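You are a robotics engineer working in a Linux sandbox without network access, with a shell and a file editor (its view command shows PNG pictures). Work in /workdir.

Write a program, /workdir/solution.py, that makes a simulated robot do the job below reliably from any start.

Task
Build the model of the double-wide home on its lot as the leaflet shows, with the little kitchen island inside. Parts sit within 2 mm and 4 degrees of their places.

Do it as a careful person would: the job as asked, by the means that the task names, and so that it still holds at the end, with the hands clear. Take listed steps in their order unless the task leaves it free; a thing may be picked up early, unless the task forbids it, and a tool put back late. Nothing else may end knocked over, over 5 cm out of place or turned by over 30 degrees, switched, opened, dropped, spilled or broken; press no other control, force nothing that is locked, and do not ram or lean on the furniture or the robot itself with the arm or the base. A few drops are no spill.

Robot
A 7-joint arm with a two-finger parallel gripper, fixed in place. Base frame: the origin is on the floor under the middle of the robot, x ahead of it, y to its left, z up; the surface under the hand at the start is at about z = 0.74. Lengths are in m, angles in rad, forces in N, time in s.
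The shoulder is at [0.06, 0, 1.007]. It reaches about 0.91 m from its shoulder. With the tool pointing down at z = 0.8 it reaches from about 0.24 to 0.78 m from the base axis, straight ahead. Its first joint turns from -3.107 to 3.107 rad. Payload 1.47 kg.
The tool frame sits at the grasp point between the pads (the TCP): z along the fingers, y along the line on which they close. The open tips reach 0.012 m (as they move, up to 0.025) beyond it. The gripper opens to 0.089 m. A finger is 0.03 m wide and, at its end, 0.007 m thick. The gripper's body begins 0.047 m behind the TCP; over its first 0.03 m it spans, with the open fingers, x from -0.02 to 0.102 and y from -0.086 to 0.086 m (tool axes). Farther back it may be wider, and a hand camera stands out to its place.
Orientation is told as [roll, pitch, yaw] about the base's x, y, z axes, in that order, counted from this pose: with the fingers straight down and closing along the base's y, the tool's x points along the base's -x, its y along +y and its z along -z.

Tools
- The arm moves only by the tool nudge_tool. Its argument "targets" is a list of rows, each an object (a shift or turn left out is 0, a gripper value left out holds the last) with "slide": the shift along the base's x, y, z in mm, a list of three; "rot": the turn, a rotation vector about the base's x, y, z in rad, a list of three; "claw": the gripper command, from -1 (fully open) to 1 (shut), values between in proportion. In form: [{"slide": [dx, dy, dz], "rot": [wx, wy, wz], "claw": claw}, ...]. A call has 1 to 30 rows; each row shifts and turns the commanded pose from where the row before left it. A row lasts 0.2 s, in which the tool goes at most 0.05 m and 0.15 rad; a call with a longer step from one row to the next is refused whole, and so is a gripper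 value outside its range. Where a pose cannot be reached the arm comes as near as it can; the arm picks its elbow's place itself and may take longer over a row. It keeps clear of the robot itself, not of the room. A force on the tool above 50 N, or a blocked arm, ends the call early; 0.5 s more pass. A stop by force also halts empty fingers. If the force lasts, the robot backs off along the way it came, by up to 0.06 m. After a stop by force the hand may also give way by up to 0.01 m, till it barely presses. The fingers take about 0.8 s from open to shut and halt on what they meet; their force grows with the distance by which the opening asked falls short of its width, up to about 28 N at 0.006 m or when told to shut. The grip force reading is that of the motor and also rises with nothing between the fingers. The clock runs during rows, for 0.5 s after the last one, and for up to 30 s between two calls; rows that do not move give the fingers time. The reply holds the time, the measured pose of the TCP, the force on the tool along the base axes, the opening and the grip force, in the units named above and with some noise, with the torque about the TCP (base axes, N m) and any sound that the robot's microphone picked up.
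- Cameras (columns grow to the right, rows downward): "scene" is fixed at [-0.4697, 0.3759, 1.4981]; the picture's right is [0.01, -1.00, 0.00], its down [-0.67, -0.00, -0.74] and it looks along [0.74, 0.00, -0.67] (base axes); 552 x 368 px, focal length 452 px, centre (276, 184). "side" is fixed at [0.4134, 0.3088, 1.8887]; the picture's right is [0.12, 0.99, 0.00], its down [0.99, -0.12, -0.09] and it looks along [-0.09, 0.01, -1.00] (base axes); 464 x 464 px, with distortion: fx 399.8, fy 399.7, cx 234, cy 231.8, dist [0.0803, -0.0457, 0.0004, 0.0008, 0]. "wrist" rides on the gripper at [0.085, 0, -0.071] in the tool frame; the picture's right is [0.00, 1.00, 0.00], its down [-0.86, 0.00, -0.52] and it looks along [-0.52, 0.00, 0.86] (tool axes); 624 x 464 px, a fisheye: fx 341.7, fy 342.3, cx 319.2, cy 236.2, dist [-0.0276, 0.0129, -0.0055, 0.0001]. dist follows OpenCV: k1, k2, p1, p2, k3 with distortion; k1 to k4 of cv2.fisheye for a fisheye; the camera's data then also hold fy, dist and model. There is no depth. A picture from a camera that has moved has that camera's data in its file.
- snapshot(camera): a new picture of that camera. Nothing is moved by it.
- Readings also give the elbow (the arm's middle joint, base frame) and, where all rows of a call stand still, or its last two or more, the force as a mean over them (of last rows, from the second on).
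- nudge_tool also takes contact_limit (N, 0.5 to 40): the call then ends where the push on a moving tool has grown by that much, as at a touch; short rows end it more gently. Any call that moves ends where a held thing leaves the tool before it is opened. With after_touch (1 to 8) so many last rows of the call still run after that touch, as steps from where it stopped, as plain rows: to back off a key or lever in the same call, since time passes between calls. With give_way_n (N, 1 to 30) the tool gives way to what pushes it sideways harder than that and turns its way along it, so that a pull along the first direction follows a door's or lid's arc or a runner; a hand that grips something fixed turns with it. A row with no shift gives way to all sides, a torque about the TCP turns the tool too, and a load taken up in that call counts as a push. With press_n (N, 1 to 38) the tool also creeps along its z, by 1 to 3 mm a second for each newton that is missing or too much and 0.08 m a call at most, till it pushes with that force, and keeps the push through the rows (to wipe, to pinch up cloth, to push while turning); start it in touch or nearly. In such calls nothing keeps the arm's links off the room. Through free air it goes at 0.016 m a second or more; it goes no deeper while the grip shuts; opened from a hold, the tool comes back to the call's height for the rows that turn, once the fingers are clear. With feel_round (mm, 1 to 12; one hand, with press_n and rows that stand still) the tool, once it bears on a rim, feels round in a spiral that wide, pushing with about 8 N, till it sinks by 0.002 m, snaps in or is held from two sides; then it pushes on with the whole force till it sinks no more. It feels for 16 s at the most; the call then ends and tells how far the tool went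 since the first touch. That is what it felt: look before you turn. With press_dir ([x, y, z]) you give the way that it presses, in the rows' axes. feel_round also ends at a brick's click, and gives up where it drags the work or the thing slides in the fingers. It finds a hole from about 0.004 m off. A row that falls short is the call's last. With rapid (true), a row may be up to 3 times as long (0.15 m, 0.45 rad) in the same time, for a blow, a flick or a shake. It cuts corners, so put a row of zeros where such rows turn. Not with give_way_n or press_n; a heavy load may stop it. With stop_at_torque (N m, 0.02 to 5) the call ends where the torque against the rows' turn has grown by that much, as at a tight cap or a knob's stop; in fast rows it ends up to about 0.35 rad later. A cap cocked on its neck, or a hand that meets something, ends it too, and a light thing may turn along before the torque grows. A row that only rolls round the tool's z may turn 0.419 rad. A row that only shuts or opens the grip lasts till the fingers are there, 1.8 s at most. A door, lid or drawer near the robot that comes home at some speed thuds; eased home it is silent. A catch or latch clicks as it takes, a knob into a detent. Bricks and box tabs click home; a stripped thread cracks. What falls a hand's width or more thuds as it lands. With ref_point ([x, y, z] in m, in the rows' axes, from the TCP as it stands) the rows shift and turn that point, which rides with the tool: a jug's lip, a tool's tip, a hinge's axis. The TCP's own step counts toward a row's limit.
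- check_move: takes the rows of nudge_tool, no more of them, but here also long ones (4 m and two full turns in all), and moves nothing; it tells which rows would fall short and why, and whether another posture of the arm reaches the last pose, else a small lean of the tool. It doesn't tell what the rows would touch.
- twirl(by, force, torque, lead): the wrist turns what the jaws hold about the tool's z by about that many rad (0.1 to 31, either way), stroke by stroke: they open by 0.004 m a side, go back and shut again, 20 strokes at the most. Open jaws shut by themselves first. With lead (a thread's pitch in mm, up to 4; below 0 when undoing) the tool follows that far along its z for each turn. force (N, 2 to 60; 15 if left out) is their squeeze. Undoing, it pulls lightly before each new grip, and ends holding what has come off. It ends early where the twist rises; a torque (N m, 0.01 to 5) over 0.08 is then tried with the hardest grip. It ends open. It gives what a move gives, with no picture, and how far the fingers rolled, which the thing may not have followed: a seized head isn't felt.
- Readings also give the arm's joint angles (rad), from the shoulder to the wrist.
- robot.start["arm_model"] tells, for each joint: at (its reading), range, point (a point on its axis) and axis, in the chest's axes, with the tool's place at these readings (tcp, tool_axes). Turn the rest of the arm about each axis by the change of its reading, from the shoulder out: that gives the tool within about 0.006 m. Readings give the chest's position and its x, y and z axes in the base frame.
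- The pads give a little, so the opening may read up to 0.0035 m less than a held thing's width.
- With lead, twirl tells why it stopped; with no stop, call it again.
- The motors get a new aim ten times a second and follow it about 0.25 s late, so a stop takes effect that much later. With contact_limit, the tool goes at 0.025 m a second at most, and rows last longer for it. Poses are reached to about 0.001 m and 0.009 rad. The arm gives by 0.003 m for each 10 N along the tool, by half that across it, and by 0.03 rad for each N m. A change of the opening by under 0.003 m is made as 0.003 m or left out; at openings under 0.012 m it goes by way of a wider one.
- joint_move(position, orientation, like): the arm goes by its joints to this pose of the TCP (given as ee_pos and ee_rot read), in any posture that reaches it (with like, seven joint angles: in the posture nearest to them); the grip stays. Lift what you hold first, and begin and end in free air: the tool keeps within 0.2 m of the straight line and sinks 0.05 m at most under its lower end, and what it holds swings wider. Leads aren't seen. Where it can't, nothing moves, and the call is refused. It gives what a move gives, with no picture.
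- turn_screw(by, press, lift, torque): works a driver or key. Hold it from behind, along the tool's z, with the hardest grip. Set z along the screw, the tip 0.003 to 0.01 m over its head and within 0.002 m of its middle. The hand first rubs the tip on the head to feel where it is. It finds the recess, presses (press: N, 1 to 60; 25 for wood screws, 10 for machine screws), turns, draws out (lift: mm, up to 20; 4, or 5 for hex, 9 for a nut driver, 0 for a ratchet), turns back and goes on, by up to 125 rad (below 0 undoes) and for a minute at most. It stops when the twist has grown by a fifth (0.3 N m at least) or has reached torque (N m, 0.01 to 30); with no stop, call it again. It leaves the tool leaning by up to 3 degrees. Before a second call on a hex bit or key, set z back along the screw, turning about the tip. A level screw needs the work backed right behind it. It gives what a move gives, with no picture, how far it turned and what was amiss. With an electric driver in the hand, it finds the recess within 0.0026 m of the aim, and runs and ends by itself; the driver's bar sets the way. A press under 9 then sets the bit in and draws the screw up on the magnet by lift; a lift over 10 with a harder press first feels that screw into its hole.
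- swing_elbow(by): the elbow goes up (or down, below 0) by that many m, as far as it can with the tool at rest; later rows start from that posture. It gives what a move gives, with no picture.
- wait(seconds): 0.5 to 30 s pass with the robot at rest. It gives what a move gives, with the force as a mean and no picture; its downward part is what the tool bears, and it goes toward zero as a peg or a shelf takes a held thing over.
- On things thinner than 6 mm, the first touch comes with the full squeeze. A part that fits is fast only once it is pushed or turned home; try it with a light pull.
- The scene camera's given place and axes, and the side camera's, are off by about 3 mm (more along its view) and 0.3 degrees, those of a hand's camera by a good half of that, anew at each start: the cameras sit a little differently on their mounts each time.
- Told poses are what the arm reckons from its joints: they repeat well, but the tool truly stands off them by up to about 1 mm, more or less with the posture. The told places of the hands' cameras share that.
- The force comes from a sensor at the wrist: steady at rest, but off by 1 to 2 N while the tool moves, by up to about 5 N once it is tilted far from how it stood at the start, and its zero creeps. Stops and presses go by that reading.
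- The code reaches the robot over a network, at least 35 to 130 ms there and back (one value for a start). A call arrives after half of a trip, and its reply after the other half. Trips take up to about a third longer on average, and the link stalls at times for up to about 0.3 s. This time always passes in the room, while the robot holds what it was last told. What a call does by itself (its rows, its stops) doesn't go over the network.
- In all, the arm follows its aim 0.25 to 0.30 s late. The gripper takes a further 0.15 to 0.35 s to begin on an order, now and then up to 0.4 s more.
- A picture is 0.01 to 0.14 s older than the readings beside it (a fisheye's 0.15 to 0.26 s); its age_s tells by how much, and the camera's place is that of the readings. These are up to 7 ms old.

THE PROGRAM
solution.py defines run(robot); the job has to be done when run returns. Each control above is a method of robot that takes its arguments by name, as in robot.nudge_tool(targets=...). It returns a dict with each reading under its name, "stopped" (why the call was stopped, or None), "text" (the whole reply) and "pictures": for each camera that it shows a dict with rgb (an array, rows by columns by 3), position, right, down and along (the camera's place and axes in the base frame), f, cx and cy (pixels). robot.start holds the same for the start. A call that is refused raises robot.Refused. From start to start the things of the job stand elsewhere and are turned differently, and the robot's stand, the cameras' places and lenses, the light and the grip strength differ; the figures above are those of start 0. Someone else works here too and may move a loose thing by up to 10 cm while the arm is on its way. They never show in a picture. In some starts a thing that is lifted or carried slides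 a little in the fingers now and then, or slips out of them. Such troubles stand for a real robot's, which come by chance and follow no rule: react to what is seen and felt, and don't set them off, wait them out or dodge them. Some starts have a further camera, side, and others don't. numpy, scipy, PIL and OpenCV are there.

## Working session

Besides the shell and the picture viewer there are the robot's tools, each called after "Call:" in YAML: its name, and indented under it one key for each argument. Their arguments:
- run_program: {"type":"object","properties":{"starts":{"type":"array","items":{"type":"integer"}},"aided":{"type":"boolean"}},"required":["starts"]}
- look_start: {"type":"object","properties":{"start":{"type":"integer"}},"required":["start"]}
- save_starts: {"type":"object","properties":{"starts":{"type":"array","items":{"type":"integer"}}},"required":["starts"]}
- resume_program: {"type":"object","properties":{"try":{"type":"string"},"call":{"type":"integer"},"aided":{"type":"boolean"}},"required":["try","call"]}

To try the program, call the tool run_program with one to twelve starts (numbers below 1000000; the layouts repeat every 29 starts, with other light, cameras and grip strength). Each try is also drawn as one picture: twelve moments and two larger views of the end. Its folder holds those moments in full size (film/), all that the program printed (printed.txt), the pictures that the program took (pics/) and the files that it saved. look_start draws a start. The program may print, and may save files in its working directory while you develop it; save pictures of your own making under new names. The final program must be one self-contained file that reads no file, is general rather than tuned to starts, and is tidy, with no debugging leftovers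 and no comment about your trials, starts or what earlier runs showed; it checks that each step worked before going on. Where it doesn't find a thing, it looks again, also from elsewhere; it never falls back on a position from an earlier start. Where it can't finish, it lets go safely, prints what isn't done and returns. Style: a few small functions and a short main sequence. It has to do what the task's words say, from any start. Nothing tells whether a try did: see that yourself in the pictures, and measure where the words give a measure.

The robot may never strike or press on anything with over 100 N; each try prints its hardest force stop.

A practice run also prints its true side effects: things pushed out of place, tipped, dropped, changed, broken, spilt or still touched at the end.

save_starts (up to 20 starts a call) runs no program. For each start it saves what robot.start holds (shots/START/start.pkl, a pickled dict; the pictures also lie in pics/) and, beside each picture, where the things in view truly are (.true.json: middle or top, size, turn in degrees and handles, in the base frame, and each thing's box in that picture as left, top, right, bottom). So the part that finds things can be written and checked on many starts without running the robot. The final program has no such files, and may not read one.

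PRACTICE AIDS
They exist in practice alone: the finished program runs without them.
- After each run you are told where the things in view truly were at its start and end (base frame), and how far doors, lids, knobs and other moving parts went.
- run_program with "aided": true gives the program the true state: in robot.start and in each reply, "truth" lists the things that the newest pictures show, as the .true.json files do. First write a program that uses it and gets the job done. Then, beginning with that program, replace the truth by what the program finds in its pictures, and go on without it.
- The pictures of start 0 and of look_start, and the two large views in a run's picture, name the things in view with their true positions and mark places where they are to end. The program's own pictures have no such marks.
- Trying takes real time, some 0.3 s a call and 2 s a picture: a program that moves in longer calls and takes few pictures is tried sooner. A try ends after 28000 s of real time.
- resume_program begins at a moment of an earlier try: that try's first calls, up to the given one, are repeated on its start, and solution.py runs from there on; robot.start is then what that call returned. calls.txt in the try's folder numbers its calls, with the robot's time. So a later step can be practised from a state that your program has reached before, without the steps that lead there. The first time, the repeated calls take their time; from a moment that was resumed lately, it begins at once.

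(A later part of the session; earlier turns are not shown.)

```bash
cd /workdir; cat src/60_site.py src/70_job.py
```

```text
# ---------------------------------------------------------------- moving about and looking

class Site:
    """What is known of the table and the things on it, with the arm's ways to move and to look there."""

    def __init__(self, robot):
        self.arm = Arm(robot)
        self.mount = inv(self.arm.tool) @ camera_pose(robot.start['pictures']['wrist'])
        self.correction, self.white, self.table = np.eye(4), None, None
        self.lot, self.leaflet = Thing('lot', lot_shape()), Thing('leaflet', leaflet_shape())
        self.parts, self.fixtures = kit(self.lot), [slab(310)]
        self.held = self.grip = None

    def things(self):
        return [thing for thing in (self.lot, self.leaflet, *self.parts) if thing.pose is not None]

    def built(self):
        return [self.lot] + [part for part in self.parts if part.seated()]

    def to_do(self):
        return [part for part in self.parts if not part.seated()]

    def neighbours(self, part, radius=130):
        """The other loose parts that lie near a part, the nearest first."""
        loose = [other for other in self.to_do() if other.pose is not None and other is not part]
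        gaps = {other: other.shape.distance(apply(inv(other.pose), part.centre())) for other in loose}
        return sorted((other for other in loose if gaps[other] < radius), key=gaps.get)

    def on_table(self, P):
        """At which of these spots a part may lie."""
        x, y, _ = apply(inv(self.table), P).T
        return (abs(x) < 750) & (-380 < y) & (y < 90)

    def balls(self):
        hand = hand_balls(self.arm.opening)
        return np.vstack([load_balls(self.held, self.grip), hand]) if self.arm.width else hand

    def cruise(self):
        """The height at which the hand and its load clear all parts."""
        lying = [part for part in self.parts if part.pose is not None and not (self.arm.width and part is self.held)]
        return max([CRUISE] + [apply(part.pose, part.shape.corners)[:, 2].max() - TABLE + 20 for part in lying])

    def climb(self, more=0.0):
        high = aloft(self.arm.aim, self.balls(), self.cruise() + more)
        if high[2, 3] > self.arm.tool[2, 3] + 3:
            self.arm.slide(high)

    def travel(self, goal):
        """Goes to this posture over everything on the table."""
        self.climb()
        stops = route(self.arm.q, goal, self.balls(), [slab(self.cruise() - 20)] + self.fixtures)
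        if stops is None:
            raise Failed('there is no free way')
        for q in stops[1:]:
            self.arm.swing(q)

    def go_above(self, tool):
        """Goes to above this tool pose. A load is carried along the lawn, not over the house."""
        stops = approach(tool, self.balls(), self.fixtures, self.cruise())
        if stops is None:
            raise Failed('the place is out of reach')
        lot, high = self.lot.pose, tool_at(stops[0])
        here, there = (inv(lot) @ self.arm.tool)[:2, 3], (inv(lot) @ high)[:2, 3]
        turnings = np.clip([here[0], there[0]], -190, 190)
        for x in turnings if self.arm.width and np.ptp(turnings) > 60 else []:
            q = posture(frame(lot[:3, :2] @ ([x, -50] - there)) @ high, self.fixtures, stops[0])
            if q is not None and norm([x, -50] - there) > 40 and room(q[None], self.balls(), self.fixtures).min() > 12:
                self.travel(q)
        self.travel(stops[0])

    def look(self):
        shot = self.arm.picture()
        if self.arm.width:
            self.held.pose = self.arm.tool @ inv(self.grip)
        white = np.array([1.35, 1.27, 1.16]) * shot['rgb'].mean() if self.white is None else self.white
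        return Picture(shot, self.arm.tool, self.arm.opening, self.correction, white)

    def look_at(self, spot, distance, side, lean=0.0):
        """Takes a picture of a spot from above, with the camera on about this side of the hand and leaning that way."""
        obstacles, distance = [slab(self.cruise() - 20)] + self.fixtures, distance + self.cruise() - CRUISE
        for farther, more, turn in itertools.product((0, 50), (0, -0.2, 0.2, -0.45, 0.45), (0, 0.5, -0.5, 1, -1)):
            camera = flat(*spot[:2], TABLE, side + turn) @ pitched(lean + more) @ flat(z=distance + farther) @ DOWN @ flat(yaw=-np.pi / 2)
            q = posture(camera @ inv(self.mount), obstacles)
            if q is not None and awkwardness(q) < 1.3 and room(q[None], self.balls(), obstacles).min() > 12:
                with contextlib.suppress(Failed):
                    self.travel(q)
                    return self.look()
        return None

    def look_round(self, spot, distance):
        """Pictures of a spot from three sides."""
        back = heading(self.table) + np.pi / 2
        pictures = [self.look_at(spot, distance, back + turn, lean) for turn, lean in ((1.3, 0.4), (0, 0), (-1.3, 0.4))]
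        if not any(pictures):
            raise Failed('the camera does not get there')
        return list(filter(None, pictures))


def find_lot(site):
    """Finds the lot and the leaflet behind it from high up, and returns the pictures taken."""
    pictures = []
    for azimuth, reach in ((0.4, 350), (-0.3, 350), (1.1, 350), (0.1, 450), (0.8, 450), (-1.1, 350), (1.9, 350)):
        picture = site.look_at(SHOULDER + apply(flat(yaw=azimuth), np.array([reach, 0, 0])), 470, azimuth, 0.15)
        if picture and site.lot.pose is None:
            identify([site.lot], [picture], [], within(SHOULDER, 800))
        if picture and site.lot.pose is not None:
            concrete = apply(site.lot.pose, stripe(-50, 50, 40, 12))
            if site.white is None:
                site.white = picture.white = np.median(picture.sample(picture.project(concrete)), 0)
            pictures.append(picture)
            identify([site.leaflet], [picture], [site.lot], within(site.lot.centre(), 450))
        if site.leaflet.pose is not None:
            return pictures
    raise Failed('the lot and its leaflet are not in sight')


def find_fixtures(site, pictures):
    """The leaflet's stand, the table's rim and the window beyond it. The rim is behind the stand, where the pictures show it."""
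    rim = Thing('rim', rim_shape(), flat(*site.leaflet.pose[:2, 3], TABLE, heading(site.leaflet.pose)) @ flat(y=49))
    support, move = fit([rim], pictures, (0.01, 12, 0.01, 1e-4, 1e-4, 0.02), site.things(), rim.pose) if pictures else (0, None)
    rim.pose = move @ rim.pose if support > 0.5 else rim.pose
    window = obstacle(rim.pose, box(-2000, 2000, 63, 500, 0, 1000), box(-2000, 2000, 47, 500, 0, 68))
    return [obstacle(site.leaflet.pose, bar(-210, 210, (-47, 0), (47, 0), (3, 300), (8, 300))), rim, window]


def survey(site):
    """Finds the lot, the leaflet and the parts, and measures how the camera sits on the hand."""
    site.arm.rise(max(1100 - site.arm.tool[2, 3], 0))
    pictures = find_lot(site)
    site.fixtures = find_fixtures(site, [])
    site.table = site.leaflet.pose @ flat(x=(inv(site.leaflet.pose) @ site.lot.pose)[0, 3])
    back = heading(site.table) + np.pi / 2
    pictures += [site.look_at(site.lot.centre(), 270, back + turn, 0.3) for turn in (np.pi / 2, -np.pi / 2)]
    views = [site.look_at(apply(site.table, np.array([x, -140, 0])), 290, back) for x in (-440, -250, 250, 410)]
    pictures, views = list(filter(None, pictures)), list(filter(None, views))
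    site.correction = calibrate(site.lot, pictures + views, [site.leaflet])
    for picture in views:
        picture.pose = picture.told @ site.correction
    identify(site.parts, views, site.things(), site.on_table)
    site.fixtures = find_fixtures(site, views)
    search(site, site.arm.tool[:3, 3])


def sight_building(site, picture, about):
    """Fits the lot and all that is built on it to the picture, best of all about some pose, and tells whether they are there."""
    built, level = site.built(), flat(*site.lot.pose[:2, 3], TABLE, heading(site.lot.pose)) @ inv(site.lot.pose)
    for thing in built:
        thing.pose = level @ thing.pose
    best, move = 0.0, None
    for shift in (2, 6, 12):
        if best < 0.7:
            support, trial = fit(built, [picture], (shift, shift, 1, 0.004, 0.004, shift / 200), site.things(), level @ about)
            best, move = (support, trial) if support > best + 0.03 else (best, move)
    for thing in built * bool(best > 0.5):
        thing.pose = move @ thing.pose
    return best > 0.5


def check_lot(site, pictures):
    """Brings the place of the lot up to date, if the pictures show enough of it."""
    picture = max(pictures, key=lambda picture: picture.share(site.lot, site.things()))
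    if picture.share(site.lot, site.things()) > 0.15 and not sight_building(site, picture, site.lot.pose):
        built, before = site.built()[1:], site.lot.pose
        identify([site.lot], pictures, [site.leaflet], within(site.lot.centre(), 300))
        for part in built:
            part.pose = site.lot.pose @ inv(before) @ part.pose


def is_there(site, part, pictures):
    """Whether the pictures leave no doubt that the part is about where it was. A loose part is fitted to them."""
    share, k = max((picture.share(part, site.things()) * (norm(picture.pose[:3, 3] - part.centre()) < 420), k)
                   for k, picture in enumerate(pictures))
    if share < (0.2 if part.seated() else 0.1):
        return True
    slack, pivot = sliding(part, 0.7 if part.seated() else 2)
    support, move = fit([part], [pictures[k]], slack, site.things(), pivot)
    if part.seated():
        return support > 0.5
    part.pose = move @ part.pose if support > 0.35 else part.pose
    return support > 0.35


def best_sighting(site, part, pictures, allowed, guesses):
    """The score and the pose of the part's clearest sighting in the pictures, with some guessed poses among those tried."""
    known = site.things()
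    views, guesses = [View(picture, known) for picture in pictures], [part.at(pose) for pose in guesses]
    found = [(judge(guess, views, known, True), guess) for guess in guesses] + sightings(part, views, known, allowed, True)
    return max(((score, seen.pose) for score, seen in found), key=lambda sighting: sighting[0], default=(0, None))


def locate(site, part, pictures):
    """Looks in the pictures for a part that may lie anyhow, and makes sure of it in new ones."""
    part.pose, seats = None, part.seats()[:2] if part.holder in site.built() else []
    score, pose = best_sighting(site, part, pictures, site.on_table, seats)
    if score > part.shape.sure / 2:
        spot = part.at(pose).centre()
        score, pose = best_sighting(site, part, site.look_round(spot, 240), within(spot, 40 + 1.3 * part.shape.high[0]), [pose, *seats])
    if score > part.shape.sure:
        part.pose = pose
        if part.seated():
            part.pose = min(part.seats(), key=part.offset)
        elif pose[2, 2] > 0.996 and abs(pose[2, 3] - TABLE) < 3:
            part.pose = flat(*pose[:2, 3], TABLE, heading(pose))


def search(site, near):
    """Looks for the parts whose place is not known, all over the table, beginning near a spot."""
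    spots = apply(site.table, np.array(list(itertools.product((-450, -230, 0, 210, 400), (-220, -80), (0,)))))
    for spot in sorted(spots, key=lambda spot: norm((spot - near)[:2])):
        missing = [part for part in site.parts if part.pose is None]
        with contextlib.suppress(Failed):
            pictures = missing and site.look_round(spot, 270)
            for part in missing:
                locate(site, part, pictures)


def take_stock(site, spot):
    """Checks all that is round a spot, and finds the parts that are not where they were."""
    pictures = site.look_round(spot, 270)
    check_lot(site, pictures)
    doubted = {part: None for part in site.parts if part.pose is None}
    doubted.update({part: part.pose for part in site.parts if part.pose is not None and not is_there(site, part, pictures)})
    for part in doubted:
        part.pose = None
    for part, pose in doubted.items():
        part.pose = pose
        if pose is None or not is_there(site, part, pictures):
            locate(site, part, pictures)
    search(site, spot)
# ---------------------------------------------------------------- handling a part

def descend(arm, tool, way=(0, 0, 1)):
    """Goes onto the line that runs this way through a tool pose, then along it to the pose or to a touch just before it."""
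    start = frame(np.multiply(way, (arm.aim - tool)[:3, 3] @ way)) @ tool
    if norm((start - arm.aim)[:3, 3]) > 1.5:
        arm.slide(start)
    arm.slide(tool, 5, contact_limit=4)
    if arm.stopped and norm((tool - arm.tool)[:3, 3]) > 2.5:
        raise Failed('the hand met something on its way')


def reach_for(site, part, reach, opening):
    """Brings the hand to a pose in the part's frame, and looks on the way whether the part and its neighbours are still there."""
    arm, back = site.arm, reach @ flat(z=-RETREAT)

    def sight():
        picture = site.look()
        for other in [part, *site.neighbours(part)]:
            if not is_there(site, other, [picture]):
                other.pose = None
                raise Failed(f'the {other.name} is not where it was')

    site.climb()
    arm.open(opening)
    site.go_above(part.pose @ back)
    sight()
    descend(arm, part.pose @ back)
    sight()
    descend(arm, part.pose @ reach, arm.aim[:3, 2])
    touched = arm.stopped
    sight()
    short = (part.pose @ reach - arm.tool)[:3, 3]
    if norm(short) > 4:
        raise Failed('the fingers are not at it')
    if norm(short) > 0.7 and not touched:
        arm.slide(frame(short) @ arm.aim, contact_limit=4)


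def pick(site, part, move):
    """Takes the part up with the grip of this move."""
    arm = site.arm
    site.held, site.grip = part, move.grip
    reach_for(site, part, move.reach, move.width + SPARE)
    miss = untwist(inv(part.pose @ move.reach) @ arm.tool)
    site.grip = move.grip @ twist(miss * [1, 0, 1, 0, 1, 0])
    arm.open(0)
    if not -4 < arm.opening - move.width < 2:
        part.pose = None
        raise Failed('the fingers did not close on it')
    arm.width = arm.opening
    arm.rise(15, 5)


def release(site):
    arm = site.arm
    site.held.pose = arm.tool @ inv(site.grip)
    arm.open(arm.opening + SPARE)
    arm.slide(arm.aim @ flat(z=-RETREAT), 5)


def sight_load(site, picture):
    """Measures how the held part sits in the fingers, where it may have slid, and tells whether it is still about there.

    The picture does not tell how far off a tiny part is, so that is taken to be as deep in the fingers as it was.
    """
    tool, part = site.arm.tool, site.held
    level = tool @ pitched(np.arctan2(-tool[2, 0], -tool[2, 2]))
    support, move = fit([part], [picture], (0.3, 0.4, 0.08, 0.003, 0.001, 0.003), site.things(), tool)
    better, slip = fit([part], [picture], (2.5, 0.4, 4, 0.003, 0.07, 0.003), site.things(), level)
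    if better > support + 0.08:
        centre = apply(slip, part.centre())
        ray = (centre - picture.pose[:3, 3]) * (part.centre() - centre)[2] / (centre - picture.pose[:3, 3])[2]
        support, move = better, frame(ray * (part.shape.high.max() < 20)) @ slip
    if support > 0.4:
        site.grip = inv(move @ part.pose) @ tool
    return support > 0.4


def insert(site, part, which):
    """Brings the held part to this one of its seats, pushes it home and lets go."""
    arm = site.arm

    def above(height, aside=0.0):
        return frame(site.lot.pose[:3, :3] @ [0, aside, height]) @ part.seats()[which] @ site.grip

    def height():
        return (arm.tool - above(0))[2, 3]

    def sight():
        picture = site.look()
        if not sight_building(site, picture, part.seats()[which]):
            raise Failed('the lot is not where it was')
        if part.holder is not site.lot:
            holder = part.holder.pose
            part.holder.pose = fit([part.holder], [picture], (0.4, 0.4, 0.2, 0.002, 0.002, 0.003), site.things(), holder)[1] @ holder
        if not sight_load(site, picture):
            raise Failed('it does not sit in the fingers as it did')

    site.go_above(above(0, part.aside))
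    sight()
    descend(arm, above(part.hover, part.aside))
    sight()
    for _ in range(4):
        arm.slide(above(part.hover), 2)
        sight()
        arm.slide(above(part.hover - 2), 2)
        arm.slide(above(-2), 1.2, contact_limit=3.5)
        if part.small and 1.2 < height() - part.depth < 8:
            site.grip = flat(z=height() - part.depth) @ site.grip
            continue
        for search in ({}, {'feel_round': 4}):
            arm.press(5.5, **search)
            if height() < part.depth - 2:
                arm.press(9)
            if height() < (part.depth / 2 if part.small else 2):
                return release(site)
    raise Failed('it does not go home')


def check_seat(site, part, which):
    """Looks whether the part that was just let go sits in its seat."""
    picture, part.pose = site.look(), flat(z=3) @ part.seats()[which]
    sight_building(site, picture, part.seats()[which])
    part.pose = part.seats()[which]
    support, move = fit([part], [picture], (2, 2, 2, 0.04, 0.02, 0.02), site.things(), part.pose)
    if support < 0.55 or part.offset(move @ part.pose) > 2.6:
        part.pose = None
        raise Failed('it is not seen to sit in its seat')


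def lower(site, place):
    """Lowers the held part towards this place till something touches, and tells how far above the place that is."""
    arm = site.arm
    sight_load(site, site.look())
    arm.slide(flat(z=15) @ place @ site.grip, 5, contact_limit=4)
    if not arm.stopped:
        arm.slide(flat(z=-8) @ place @ site.grip, 1.2, contact_limit=4)
    return (arm.tool - place @ site.grip)[2, 3]


def set_down(site, place):
    site.go_above(place @ site.grip)
    if lower(site, place) > 20:
        raise Failed('the hand met something on its way')
    release(site)
    site.held.pose = place


def free_hand(site):
    """Lays down what the hand holds, on a free place if it gets to one, and goes up with the fingers open."""
    arm, part = site.arm, site.held
    if not arm.width and aloft(arm.aim, site.balls(), site.cruise() - 20)[2, 3] > arm.aim[2, 3]:
        arm.open(max(arm.opening + 4, 14))
        arm.slide(arm.aim @ flat(z=-RETREAT), 5)
    if arm.width:
        things = [thing for thing in site.things() + site.fixtures if thing is not part]
        places = np.array([place for rest in part.rests() for place in free_places(part, rest, site.table, things)]).reshape(-1, 4, 4)
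        costs = difficulty(places @ site.grip, np.full(len(places), arm.width), [slab(0), *things]) - places[:, 2, 2]
        for k in np.argsort(costs + norm((places @ site.grip - arm.tool)[:, :3, :3], axis=(1, 2))):
            with contextlib.suppress(Failed):
                if arm.width and costs[k] < np.inf:
                    set_down(site, places[k])
    if arm.width:
        pose = arm.tool @ inv(site.grip)
        lower(site, flat(z=TABLE - apply(pose, part.shape.corners)[:, 2].min()) @ pose)
        release(site)
    site.climb()
    arm.open(WIDEST)


def carry(site, part, move):
    """Picks the part up and puts it into its seat, or down on a free place."""
    which = np.argmin([norm(move.goal - seat) for seat in part.seats()])
    pick(site, part, move)
    if part.at(move.goal).seated():
        insert(site, part, which)
        check_seat(site, part, which)
    else:
        set_down(site, move.goal)


def drag(site, part, move):
    """Draws the part along the table with the shut fingers on its top, and looks where it has got to."""
    arm = site.arm
    reach_for(site, part, move.reach, 0)
    arm.slide(flat(z=-7) @ arm.aim, 1.2, contact_limit=3)
    arm.slide(frame((move.goal - part.pose)[:3, 3]) @ arm.aim, 3, press_n=4, press_dir=[0, 0, -1])
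    arm.rise(6)
    part.pose = None
    free_hand(site)
    take_stock(site, move.goal[:3, 3])


# ---------------------------------------------------------------- the job

def advance(site, part):
    """Takes the part to its seat, or to a free place from which that will be easier.

    Where it has no good grip, the parts next to it are taken out of its way, and then it is drawn into the open.
    """
    if part.pose is None:
        raise Failed('it is nowhere to be seen')
    things = site.things() + site.fixtures
    move = next_move(part, site.table, things)
    if move.cost > 7:
        stroke = plan_drag(part, things)
        stuck = move.goal is None and stroke.goal is None
        for neighbour in site.neighbours(part, 130 if stuck else 50):
            aside = move_aside(neighbour, site.table, things)
            if aside.cost < move.cost and (stuck or intrusion(part, [neighbour]) < -1):
                return carry(site, neighbour, aside)
        if stroke.goal is not None:
            return drag(site, part, stroke)
    if move.goal is None:
        raise Failed('there is no way to grip it')
    carry(site, part, move)


def recover(site, part, why):
    """Frees the hand after a mishap, and finds out where things now are."""
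    print(f'{part.name}: {why}')
    spot = site.arm.tool[:3, 3]
    if isinstance(why, Slipped):
        site.held.pose = None
    elif site.held is part:
        part.shunned.append(site.grip)
    with contextlib.suppress(Failed):
        free_hand(site)
        take_stock(site, spot)


def build(site):
    """Works through the leaflet till a last look finds every part in its seat, or one part has had too many tries."""
    tries = {part: 0 for part in site.parts}
    while site.to_do() and max(tries.values()) < 12:
        part = site.to_do()[0]
        tries[part] += 6 if part.pose is None else 1
        try:
            advance(site, part)
            if not site.to_do():
                free_hand(site)
                take_stock(site, site.lot.centre())
        except Failed as why:
            recover(site, part, why)


def run(robot):
    site = Site(robot)
    try:
        survey(site)
        build(site)
    except Failed as why:
        print(f'Stopped: {why}')
    with contextlib.suppress(Failed):
        free_hand(site)
        site.climb(80)
    if site.to_do():
        print('Not built in:', ', '.join(part.name for part in site.to_do()))
```

```bash
cd /workdir; cat src/00_head.py src/10_geometry.py src/20_kit.py
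```

```text
"""Builds the model of the double-wide home on its lot, in the order of the leaflet.

Every part is known by its shape and is found and measured by its edges in the wrist camera's
pictures. Lengths are in mm, and poses are 4x4 matrices in the base frame unless said otherwise.
"""
import collections
import contextlib
import copy
import heapq
import itertools

import cv2
import numpy as np
from numpy.linalg import inv, norm
from scipy.optimize import least_squares
from scipy.spatial import ConvexHull
from scipy.spatial.transform import Rotation

TABLE = 740.0
RANDOM = np.random.default_rng(0)


class Failed(Exception):
    """A step did not work out."""


class Slipped(Failed):
    """The held part has left the fingers."""
# ---------------------------------------------------------------- geometry

def frame(p=(0, 0, 0), R=np.eye(3)):
    T = np.eye(4)
    T[:3, :3], T[:3, 3] = R, p
    return T


def twist(v):
    """The pose given by a shift and a rotation vector."""
    return frame(v[:3], Rotation.from_rotvec(v[3:]).as_matrix())


def twists(v):
    T = np.tile(np.eye(4), (len(v), 1, 1))
    T[:, :3, 3], T[:, :3, :3] = v[:, :3], Rotation.from_rotvec(v[:, 3:]).as_matrix()
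    return T


def untwist(T):
    return np.r_[T[:3, 3], Rotation.from_matrix(T[:3, :3]).as_rotvec()]


def flat(x=0, y=0, z=0, yaw=0):
    return twist([x, y, z, 0, 0, yaw])


def pitched(angle):
    return twist([0, 0, 0, 0, angle, 0])


def apply(T, P):
    return P @ T[:3, :3].T + T[:3, 3]


def unit(v):
    return v / (norm(v, axis=-1, keepdims=True) + 1e-12)


def heading(T):
    return np.arctan2(T[1, 0], T[0, 0])


def box(x0, x1, y0, y1, z0, z1):
    return np.array(list(itertools.product((x0, x1), (y0, y1), (z0, z1))), float)


def block(x, y, z0, z1):
    return box(-x, x, -y, y, z0, z1)


def bar(x0, x1, *section):
    """A bar along x with the given (y, z) cross-section."""
    return np.array([(x, y, z) for x in (x0, x1) for y, z in section], float)


def ring(x, y, z, r, n=20):
    a = np.arange(n) * 2 * np.pi / n
    return np.stack([x + r * np.cos(a), y + r * np.sin(a), np.full(n, z)], 1)


def lathe(x, y, *profile):
    """An upright round body with the given (z, radius) profile."""
    return np.vstack([ring(x, y, z, r) for z, r in profile])


def outline(z, *corners):
    return np.array([(x, y, z) for x, y in corners], float)


def stripe(x0, x1, y, z):
    return np.linspace((x0, y, z), (x1, y, z), 7)


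class Solid:
    """The convex body round some corners."""

    def __init__(self, corners):
        hull = ConvexHull(corners)
        faces = hull.equations
        self.planes = faces[np.unique(faces.round(4) + 0.0, axis=0, return_index=True)[1]]
        self.low, self.high, self.middle = corners.min(0), corners.max(0), corners.mean(0)
        self.radius, self.volume = norm(corners - self.middle, axis=1).max(), hull.volume
        self.edges = [(corners[tri[k - 1]], corners[tri[k - 2]], faces[f, :3], faces[beside[k], :3])
                      for f, (tri, beside) in enumerate(zip(hull.simplices, hull.neighbors)) for k in range(3)
                      if beside[k] > f and faces[f, :3] @ faces[beside[k], :3] < 0.9995]

    def distance(self, P):
        """How far the points are outside, at least."""
        Q = np.ascontiguousarray(P.reshape(-1, 3).T)
        by_planes = (self.planes[:, :3] @ Q + self.planes[:, 3:]).max(0)
        by_box = norm(Q - Q.clip(self.low[:, None], self.high[:, None]), axis=0)
        return np.where(by_box > 0, np.maximum(by_planes, by_box), by_planes).reshape(P.shape[:-1])

    def hides(self, P, eye, shrink):
        """Which of the lines from the points to the eye pass through the body."""
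        hidden = norm(np.cross(unit(P - eye), self.middle - eye), axis=1) < self.radius - shrink
        start = P[hidden] @ self.planes[:, :3].T + self.planes[:, 3] + shrink
        rate = (eye - P[hidden]) @ self.planes[:, :3].T + 1e-9
        cross = -start / rate
        hidden[hidden] = np.where(rate < 0, cross, 0).max(1, initial=0) < np.where(rate > 0, cross, 1).min(1, initial=1)
        return hidden


class Shape:
    """Convex solids with outlines drawn on them, and sample points at every step along all edges.

    The coat is a tint and the heights at which it begins and ends. Each mark is a tint and spots that have it.
    A sighting of the shape counts from the score sure on.
    """

    def __init__(self, solids, outlines=(), coat=(), marks=(), step=2.0, sure=0.35):
        self.solids, self.step, self.sure = [Solid(corners) for corners in solids], step, sure
        self.corners = np.vstack(solids)
        self.low, self.high = self.corners.min(0), self.corners.max(0)
        self.tall = self.high[2] > 200
        self.middle = np.average([solid.middle for solid in self.solids], 0, [solid.volume for solid in self.solids])
        edges = [edge for solid in self.solids for edge in solid.edges]
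        for line in outlines:
            normal = unit(np.cross(line, np.roll(line, -1, 0)).sum(0))
            edges += [(p, q, normal, normal) for p, q in zip(line, np.roll(line, -1, 0))]
        rows, run = [], 0.0
        for p, q, a, b in edges:
            n, run = divmod(run + norm(q - p) / step, 1)
            rows += [(p + (q - p) * (k + 0.5) / n, unit(q - p), a, b) for k in range(int(n))]
        P, D, a, b = np.moveaxis(np.array(rows), 1, 0)
        cos = (a * b).sum(1, keepdims=True)
        sides = unit(a - cos * b) - b / 2, unit(b - cos * a) - a / 2, unit(a + b)
        filled = sum(self.distance(P + 0.2 * side) < 0 for side in sides)
        real = (cos[:, 0] > 0.9999) | (filled == 0) | (filled == 2)
        self.points, self.along, self.faces = P[real], D[real], np.stack([a, b])[:, real]
        self.round = ((cos > 0.9) & (cos < 0.9999))[real, 0]
        self.hollow = (filled == 2)[real] & ~self.round
        self.paint = [(coat[0], self.skin(coat[1:])), *marks] if coat else marks

    def skin(self, heights):
        """Spots on the faces, away from the edges, from the first height to the second, from the third to the fourth..."""
        P = RANDOM.uniform(self.low - 0.5, self.high + 0.5, (40000, 3))
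        P = P[(np.searchsorted(heights, P[:, 2]) % 2 == 1) & (abs(self.distance(P) - 0.15) < 0.15)][:1000]
        return P[norm(P[:, None] - self.points, axis=2).min(1) > 1.2][:300]

    def distance(self, P):
        return np.min([solid.distance(P) for solid in self.solids], 0)

    def hides(self, P, eye, shrink=0.15):
        return np.any([solid.hides(P, eye, shrink) for solid in self.solids], 0)

    def seen_from(self, eye):
        """Which edge points show from there. Round surfaces show only their outline."""
        a, b = (unit(eye - self.points) * self.faces).sum(-1)
        seen = np.where(self.round, a * b < 0, (np.maximum(a, b) > 0.05) | self.hollow)
        seen[seen] = ~self.hides(self.points[seen], eye)
        return seen


class Thing:
    """Something with a shape and, once it is found, a pose. It looks the same when it is turned by turn."""

    def __init__(self, name, shape, pose=None, turn=2 * np.pi):
        self.name, self.shape, self.pose, self.turn = name, shape, pose, turn

    def at(self, pose):
        twin = copy.copy(self)
        twin.pose = pose
        return twin

    def centre(self):
        return apply(self.pose, self.shape.middle)

    def angle(self, a, b):
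        """By about how much two poses of it are turned against each other."""
        return min(norm((a @ flat(yaw=yaw) - b)[:3, :3]) for yaw in np.arange(0, 6.28, self.turn)) / 2 ** 0.5

    def rests(self):
        """The different poses in which it can rest at the origin of a level top, upright first."""
        corners, middle = self.shape.corners, self.shape.middle
        hull = Solid(corners).planes
        heights = -hull @ np.r_[middle, 1]
        stable = ((middle + heights[:, None] * hull[:, :3]) @ hull[:, :3].T + hull[:, 3] > -0.001).sum(1) == 1
        rests, turns = [np.eye(4)], [flat(yaw=yaw) for yaw in np.arange(0, 6.28, self.turn)]
        for height, down in sorted(zip(heights[stable], hull[stable, :3].tolist())):
            R = Rotation.align_vectors([[0, 0, -1], [1, 0, 0]], [down, [1, 0.1, 0]], [1e6, 1])[0].as_matrix()
            rest = frame([0, 0, height], R) @ frame(-middle)
            as_upright = np.allclose(np.sort(apply(rest, corners)[:, 2]), np.sort(corners[:, 2]), atol=0.01)
            if not as_upright and all((other @ turn)[2, :3] @ down > -0.96 for other in rests for turn in turns):
                rests.append(rest)
        return rests


def obstacle(pose, *solids):
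    return Thing('obstacle', Shape(solids, step=500), pose)


def clearance(centres, radii, things, enough=15.0):
    """How far each set of balls keeps from the things, up to enough."""
    Q = np.ascontiguousarray(centres.reshape(-1, 3).T)
    radii = np.broadcast_to(radii, centres.shape[:-1]).ravel()
    gap = np.full(len(radii), enough)
    for thing in things:
        back = inv(thing.pose)
        P = back[:3, :3] @ Q + back[:3, 3:]
        near = np.maximum(thing.shape.low[:, None] - P, P - thing.shape.high[:, None]).max(0) < radii + gap
        if near.any():
            gap[near] = np.minimum(gap[near], thing.shape.distance(P[:, near].T) - radii[near])
    return gap.reshape(centres.shape[:-1]).min(-1)


def intrusion(thing, others):
    """How deep a thing would stand in the others."""
    return -clearance(apply(thing.pose, np.vstack([thing.shape.points, *(solid.middle for solid in thing.shape.solids)])), 0, others)
# ---------------------------------------------------------------- the kit
# A part's frame has its origin in the middle of its underside and x along its length.
# A tint is the logarithm of red / green, blue / green and brightness, against the lot's concrete, and how loosely that holds.

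CONCRETE, GRASS, BLACK, SLATE = (0, 0, 0, 1), (-0.3, -0.45, -0.35, 1), (0, 0.06, -1.2, 1.2), (-0.02, 0.09, -0.6, 1)
GREY, CREAM, SAND, BRICK = (-0.03, 0.03, 0, 1), (0.02, -0.07, -0.1, 1), (0.05, -0.14, 0.3, 1), (0.62, -0.11, -0.5, 1)
PINE, TEAL, LEAF = (-0.29, -0.07, -0.8, 1), (-0.19, 0.06, -0.45, 1.1), (-0.55, -0.6, -0.95, 1)
RED, OAK, TAUPE, MAROON = (0.8, 0.03, -0.6, 1.3), (0.16, -0.18, -0.15, 1.3), (0.1, -0.06, -0.15, 1.5), (0.5, -0.14, -1.4, 1.5)


def peg(x, y, z0, z1, r):
    return lathe(x, y, (z0, r), (z1 - 0.45 * r, r), (z1, 0.55 * r))


def lot_shape():
    pegs = [peg(x, y, 11, 30, 2.9) for x in (-70, 70) for y in (12.25, 67.5)] + [peg(-106, -65.6, 11, 19.5, 2.9)]
    pegs += [peg(x + side * apart, y, 11, 19.2, 2.0) for side in (-1, 1)
             for x, apart, y in ((30, 12, -36.6), (30, 9, -64.1), (-45.3, 13, -85.75))]
    concrete = outline(11.75, (103.2, 97.8), (-103.2, 97.8), (-103.2, -19), (-1.85, -19), (-1.85, -59.7), (14, -59.7),
                       (14, -106.7), (46, -106.7), (46, -59.7), (61.85, -59.7), (61.85, -19), (103.2, -19))
    driveway = outline(11.75, (111, -106.7), (141, -106.7), (141, 59), (111, 59))
    lawn = outline(11.3, *itertools.product((-135, -105, -75, -45, -15, 75, 100), (-35, -98)))
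    return Shape([block(144.3, 106.7, 0, 11.2)] + pegs, [concrete, driveway], marks=[(GRASS, lawn)], step=3, sure=0.34)


def leaflet_shape():
    def on_board(*spots):
        return np.array([(x, 0.1673 * z - 47.2, z) for x, z in spots])
    paper = on_board(*itertools.product((-205, 50, 190), range(10, 100, 20)))
    board = bar(-210, 210, (-47, 0), (-46, 0), (3.2, 300), (4.2, 300))
    return Shape([board], [on_board((78, 14), (170, 14), (170, 81), (78, 81))], marks=[(CONCRETE, paper)], step=5, sure=0.42)


def rim_shape():
    """The raised back edge of the table."""
    return Shape([bar(-550, 550, (0, 0), (4.8, 10), (13.5, 10), (13.5, 0))], step=5)


def chassis_shape():
    rails = [box(-98, 98, 18 * side, 23 * side, 0, 12) for side in (-1, 1)]
    bars = [box(x0, x1, -18, 18, 0, 12) for x0, x1 in ((-98, -94), (-78, -62), (-6, 6), (62, 78), (94, 98))]
    return Shape(rails + bars, [ring(x, 0, 12, 3.35) for x in (-70, 70)], (BLACK, -1))


def section_shape(tint, doorway, fittings):
    """The doorway, from one x to another, is in the marriage wall at +y."""
    walls = [box(-100, 100, -27.4, -24.4, 5, 40), box(-100, doorway[0], 24.4, 27.4, 5, 40),
             box(doorway[1], 100, 24.4, 27.4, 5, 40)]
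    walls += [box(x0, x1, -24.4, 24.4, 5, top) for x0, x1, top in ((-100, -97, 40), (-2, 2, 33), (97, 100, 40))]
    return Shape([block(100, 27.4, 0, 5)] + walls + fittings, [ring(x, 0, 5, 3.35) for x in (-70, 70)], (tint, 6))


def roof_shape(tint, x, y, top, outlines=()):
    """The high edge is at +y, and the cooler or chimney measures 2x by 2y."""
    plug = np.vstack([block(96.5, 24, 3.3, 6), block(94.3, 21.8, 0, 0)])
    slope = bar(-101, 101, (-31, 6), (-31, 9.8), (21.5, 22.8), (21.5, 6))
    gables = [bar(101 * side, 104 * side, (-31, 6), (-31, 9.8), (27.5, 24.2), (27.5, 6)) for side in (-1, 1)]
    solids = [plug, slope, box(-101, 101, 21.5, 27.5, 6, 8), box(-x, x, -6 - y, y - 6, 12, top)] + gables
    return Shape(solids, outlines, (SLATE, -1, 24), [(tint, outline(top, *itertools.product((-5.3, 5.3), (-11, -6, -1))))])


def ridge_shape():
    keel = bar(-100.3, 100.3, (-5.6, 14.3), (5.6, 14.3), (-5.6, 3), (5.6, 3), (-3.4, 0), (3.4, 0))
    cap = bar(-100.3, 100.3, (-9, 14.3), (9, 14.3), (-9, 22), (9, 22), (-3, 24.4), (3, 24.4))
    return Shape([keel, cap], coat=(PINE, -1))


def island_shape():
    solids = [block(16.95, 5.95, 0, 11.5), block(17.95, 6.45, 11.5, 13)]
    return Shape(solids, coat=(MAROON, -1, 11), marks=[(TAUPE, stripe(-14, 14, 0, 13))], step=1)


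def stairway_shape():
    steps = [box(-15, 15, y0, y1, 0, top) for y0, y1, top in ((0.1, 11.9, 12), (-5.9, 0.1, 8), (-11.9, -5.9, 4))]
    holes = [ring(x, 5.1, 12, 2.5) for x in (-9, 9)] + [ring(x, 5.1, 0, 2.5)[::-1] for x in (-9, 9)]
    return Shape(steps, holes, (GREY, -1), step=1.5)


def porch_shape():
    holes = [(x, y) for x in (-24, 24) for y in (-12, 12)] + [(-12, 0), (12, 0)]
    return Shape([block(28.9, 19.95, 0, 16)], [ring(x, y, 16, 2.4) for x, y in holes], (OAK, -1), step=1.5)


def canopy_shape():
    posts = [lathe(x, y, (0, 1.25), (1, 2.1), (47.5, 2.1)) for x in (-24, 24) for y in (-12, 12)]
    return Shape([block(27.7, 15.25, 47.5, 56)] + posts, coat=(TEAL, 48), step=1.5, sure=0.3)


def sign_shape():
    label = np.array([(-20.2, -2.8, 10.3), (20.2, -2.8, 10.3), (20.2, -2.8, 27.4), (-20.2, -2.8, 27.4)])
    solids = [block(21, 7, 0, 8.5), block(21, 2.8, 8.5, 36)]
    return Shape(solids, [label, label * [-1, -1, 1]], (RED, -1, 10, 28), step=1.5)


def tree_shape():
    crown = lathe(0, 0, (23.4, 16), (26, 18.5), (49, 18.5), (65, 12.8), (71, 7.5), (77.6, 0.7))
    solids = [lathe(0, 0, (0, 16), (9.7, 15.1)), lathe(0, 0, (9.7, 4.5), (23.4, 4.5)), crown]
    return Shape(solids, coat=(LEAF, 24), sure=0.2)


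class Part(Thing):
    """A part of the kit, which has its seat (x, y, z, yaw) on its holder and sinks into it by depth.

    Each hold is a place between the pads, the line on which they close and the width there. The spare holds
    are for a part that has tumbled. The part comes down aside in the lot's y and is aimed from the height hover.
    """

    def __init__(self, name, shape, holder, seat, depth, holds, spare, aside=0.0, turn=2 * np.pi, hover=None):
        super().__init__(name, shape, None, turn)
        self.holder, self.seat, self.depth, self.hover, self.aside = holder, flat(*seat), depth, hover or depth + 10, aside
        self.holds, self.shunned = [(*hold, 0.0) for hold in holds] + [(*hold, 2.5) for hold in spare], []
        self.small = shape.high[0] < 25

    def seats(self):
        return [self.holder.pose @ self.seat @ flat(yaw=yaw) for yaw in np.arange(0, 6.28, self.turn)]

    def seated(self):
        """Whether it is in its seat, on a holder that is in its own."""
        if self.pose is None or self.holder.pose is None or isinstance(self.holder, Part) and not self.holder.seated():
            return False
        return min(self.offset(seat) for seat in self.seats()) < 2.6

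    def offset(self, pose):
        """How far its corners, or the ends of its axis if it is round, are from where they would be in this pose."""
        return norm(apply(self.pose - pose, self.shape.corners * (1 if self.turn > 1 else [0, 0, 1])), axis=1).max()


def kit(lot):
    """The parts in the order of the leaflet's steps."""
    half, (X, Y, Z), chassis = np.pi, np.eye(3), chassis_shape()
    by_crossbar = [((0, 0, 8), X, 12)], [((0, 0, 6), Y, 46), ((0, 18, 6), Z, 12), ((0, -18, 6), Z, 12)]
    by_partition = [((0, 0, 27), X, 4)], [((0, 0, 20), Y, 54.8), ((0, 18, 20), Z, 40), ((0, -18, 20), Z, 40)]
    by_eaves = (0, -1.75, 9), Y, 58.5
    grey = Part('grey section', section_shape(GREY, (12, 75), [box(4, 60, -24.4, -15.4, 5, 17.1)]),
                lot, (0, 67.5, 24, half), 6, *by_partition)
    cream = Part('cream section', section_shape(CREAM, (-75, -12), [peg(x, 0, 5, 10, 1.8) for x in (-50, -30)]),
                 lot, (0, 12.25, 24), 6, *by_partition, -4)
    flue = outline(36, (-4, -10), (4, -10), (4, -2), (-4, -2))
    porch = Part('porch', porch_shape(), lot, (30, -36.6, 12), 7.2,
                 [((0, 0, 9), X, 57.8), ((0, 0, 9), Y, 40)], [((0, 0, 8), Z, 16)], -6, half)
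    return [
        Part('back chassis', chassis, lot, (0, 67.5, 12), 18, *by_crossbar, turn=half),
        Part('front chassis', chassis, lot, (0, 12.25, 12), 18, *by_crossbar, turn=half),
        grey,
        cream,
        Part('island', island_shape(), cream, (-40, 0, 5), 5,
             [((0, 0, 8), X, 35.9), ((0, 0, 8), Y, 12.9)], [((0, 0, 6.5), Z, 13)], turn=half, hover=40),
        Part('chimney roof', roof_shape(BRICK, 7, 7, 36, [flue]), grey, (0, 0, 34), 6,
             [((0, -6, 29), X, 14)], [by_eaves, ((0, -6, 18), Z, 36)]),
        Part('cooler roof', roof_shape(SAND, 9, 8, 31), cream, (0, 0, 34), 6,
             [((0, -6, 27), X, 18)], [by_eaves, ((0, -6, 15.5), Z, 31)], -4),
        Part('ridge cap', ridge_shape(), lot, (0, 39.9, 66.3), 14,
             [((x, 0, 20), Y, 18) for x in (-22, 22)], [((x, 0, 12.2), Z, 24.4) for x in (-22, 22)], turn=half),
        porch,
        Part('stairway', stairway_shape(), lot, (30, -69.2, 12), 7.2,
             [((0, 2, 7), X, 30), ((0, 0, 4), Y, 23.8)], [((0, 5, 6), Z, 12)], -4),
        Part('canopy', canopy_shape(), porch, (0, 0, 0), 16,
             [((0, 0, 52), X, 55.4), ((0, 0, 52), Y, 30.6)], [((0, 0, 51.75), Z, 8.5)], -4, half),
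        Part('sign', sign_shape(), lot, (-45.3, -85.75, 12), 7.2,
             [((0, 0, 24), X, 42), ((0, 0, 28), Y, 5.6)], [((0, 0, 6), X, 42), ((0, 0, 18), Z, 36)], turn=half),
        Part('tree', tree_shape(), lot, (-106, -65.6, 12), 7.5,
             [((0, 0, 38), axis, 36.4) for axis in ring(0, 0, 0, 1, 12)[:6]], [], turn=half / 6),
    ]
```

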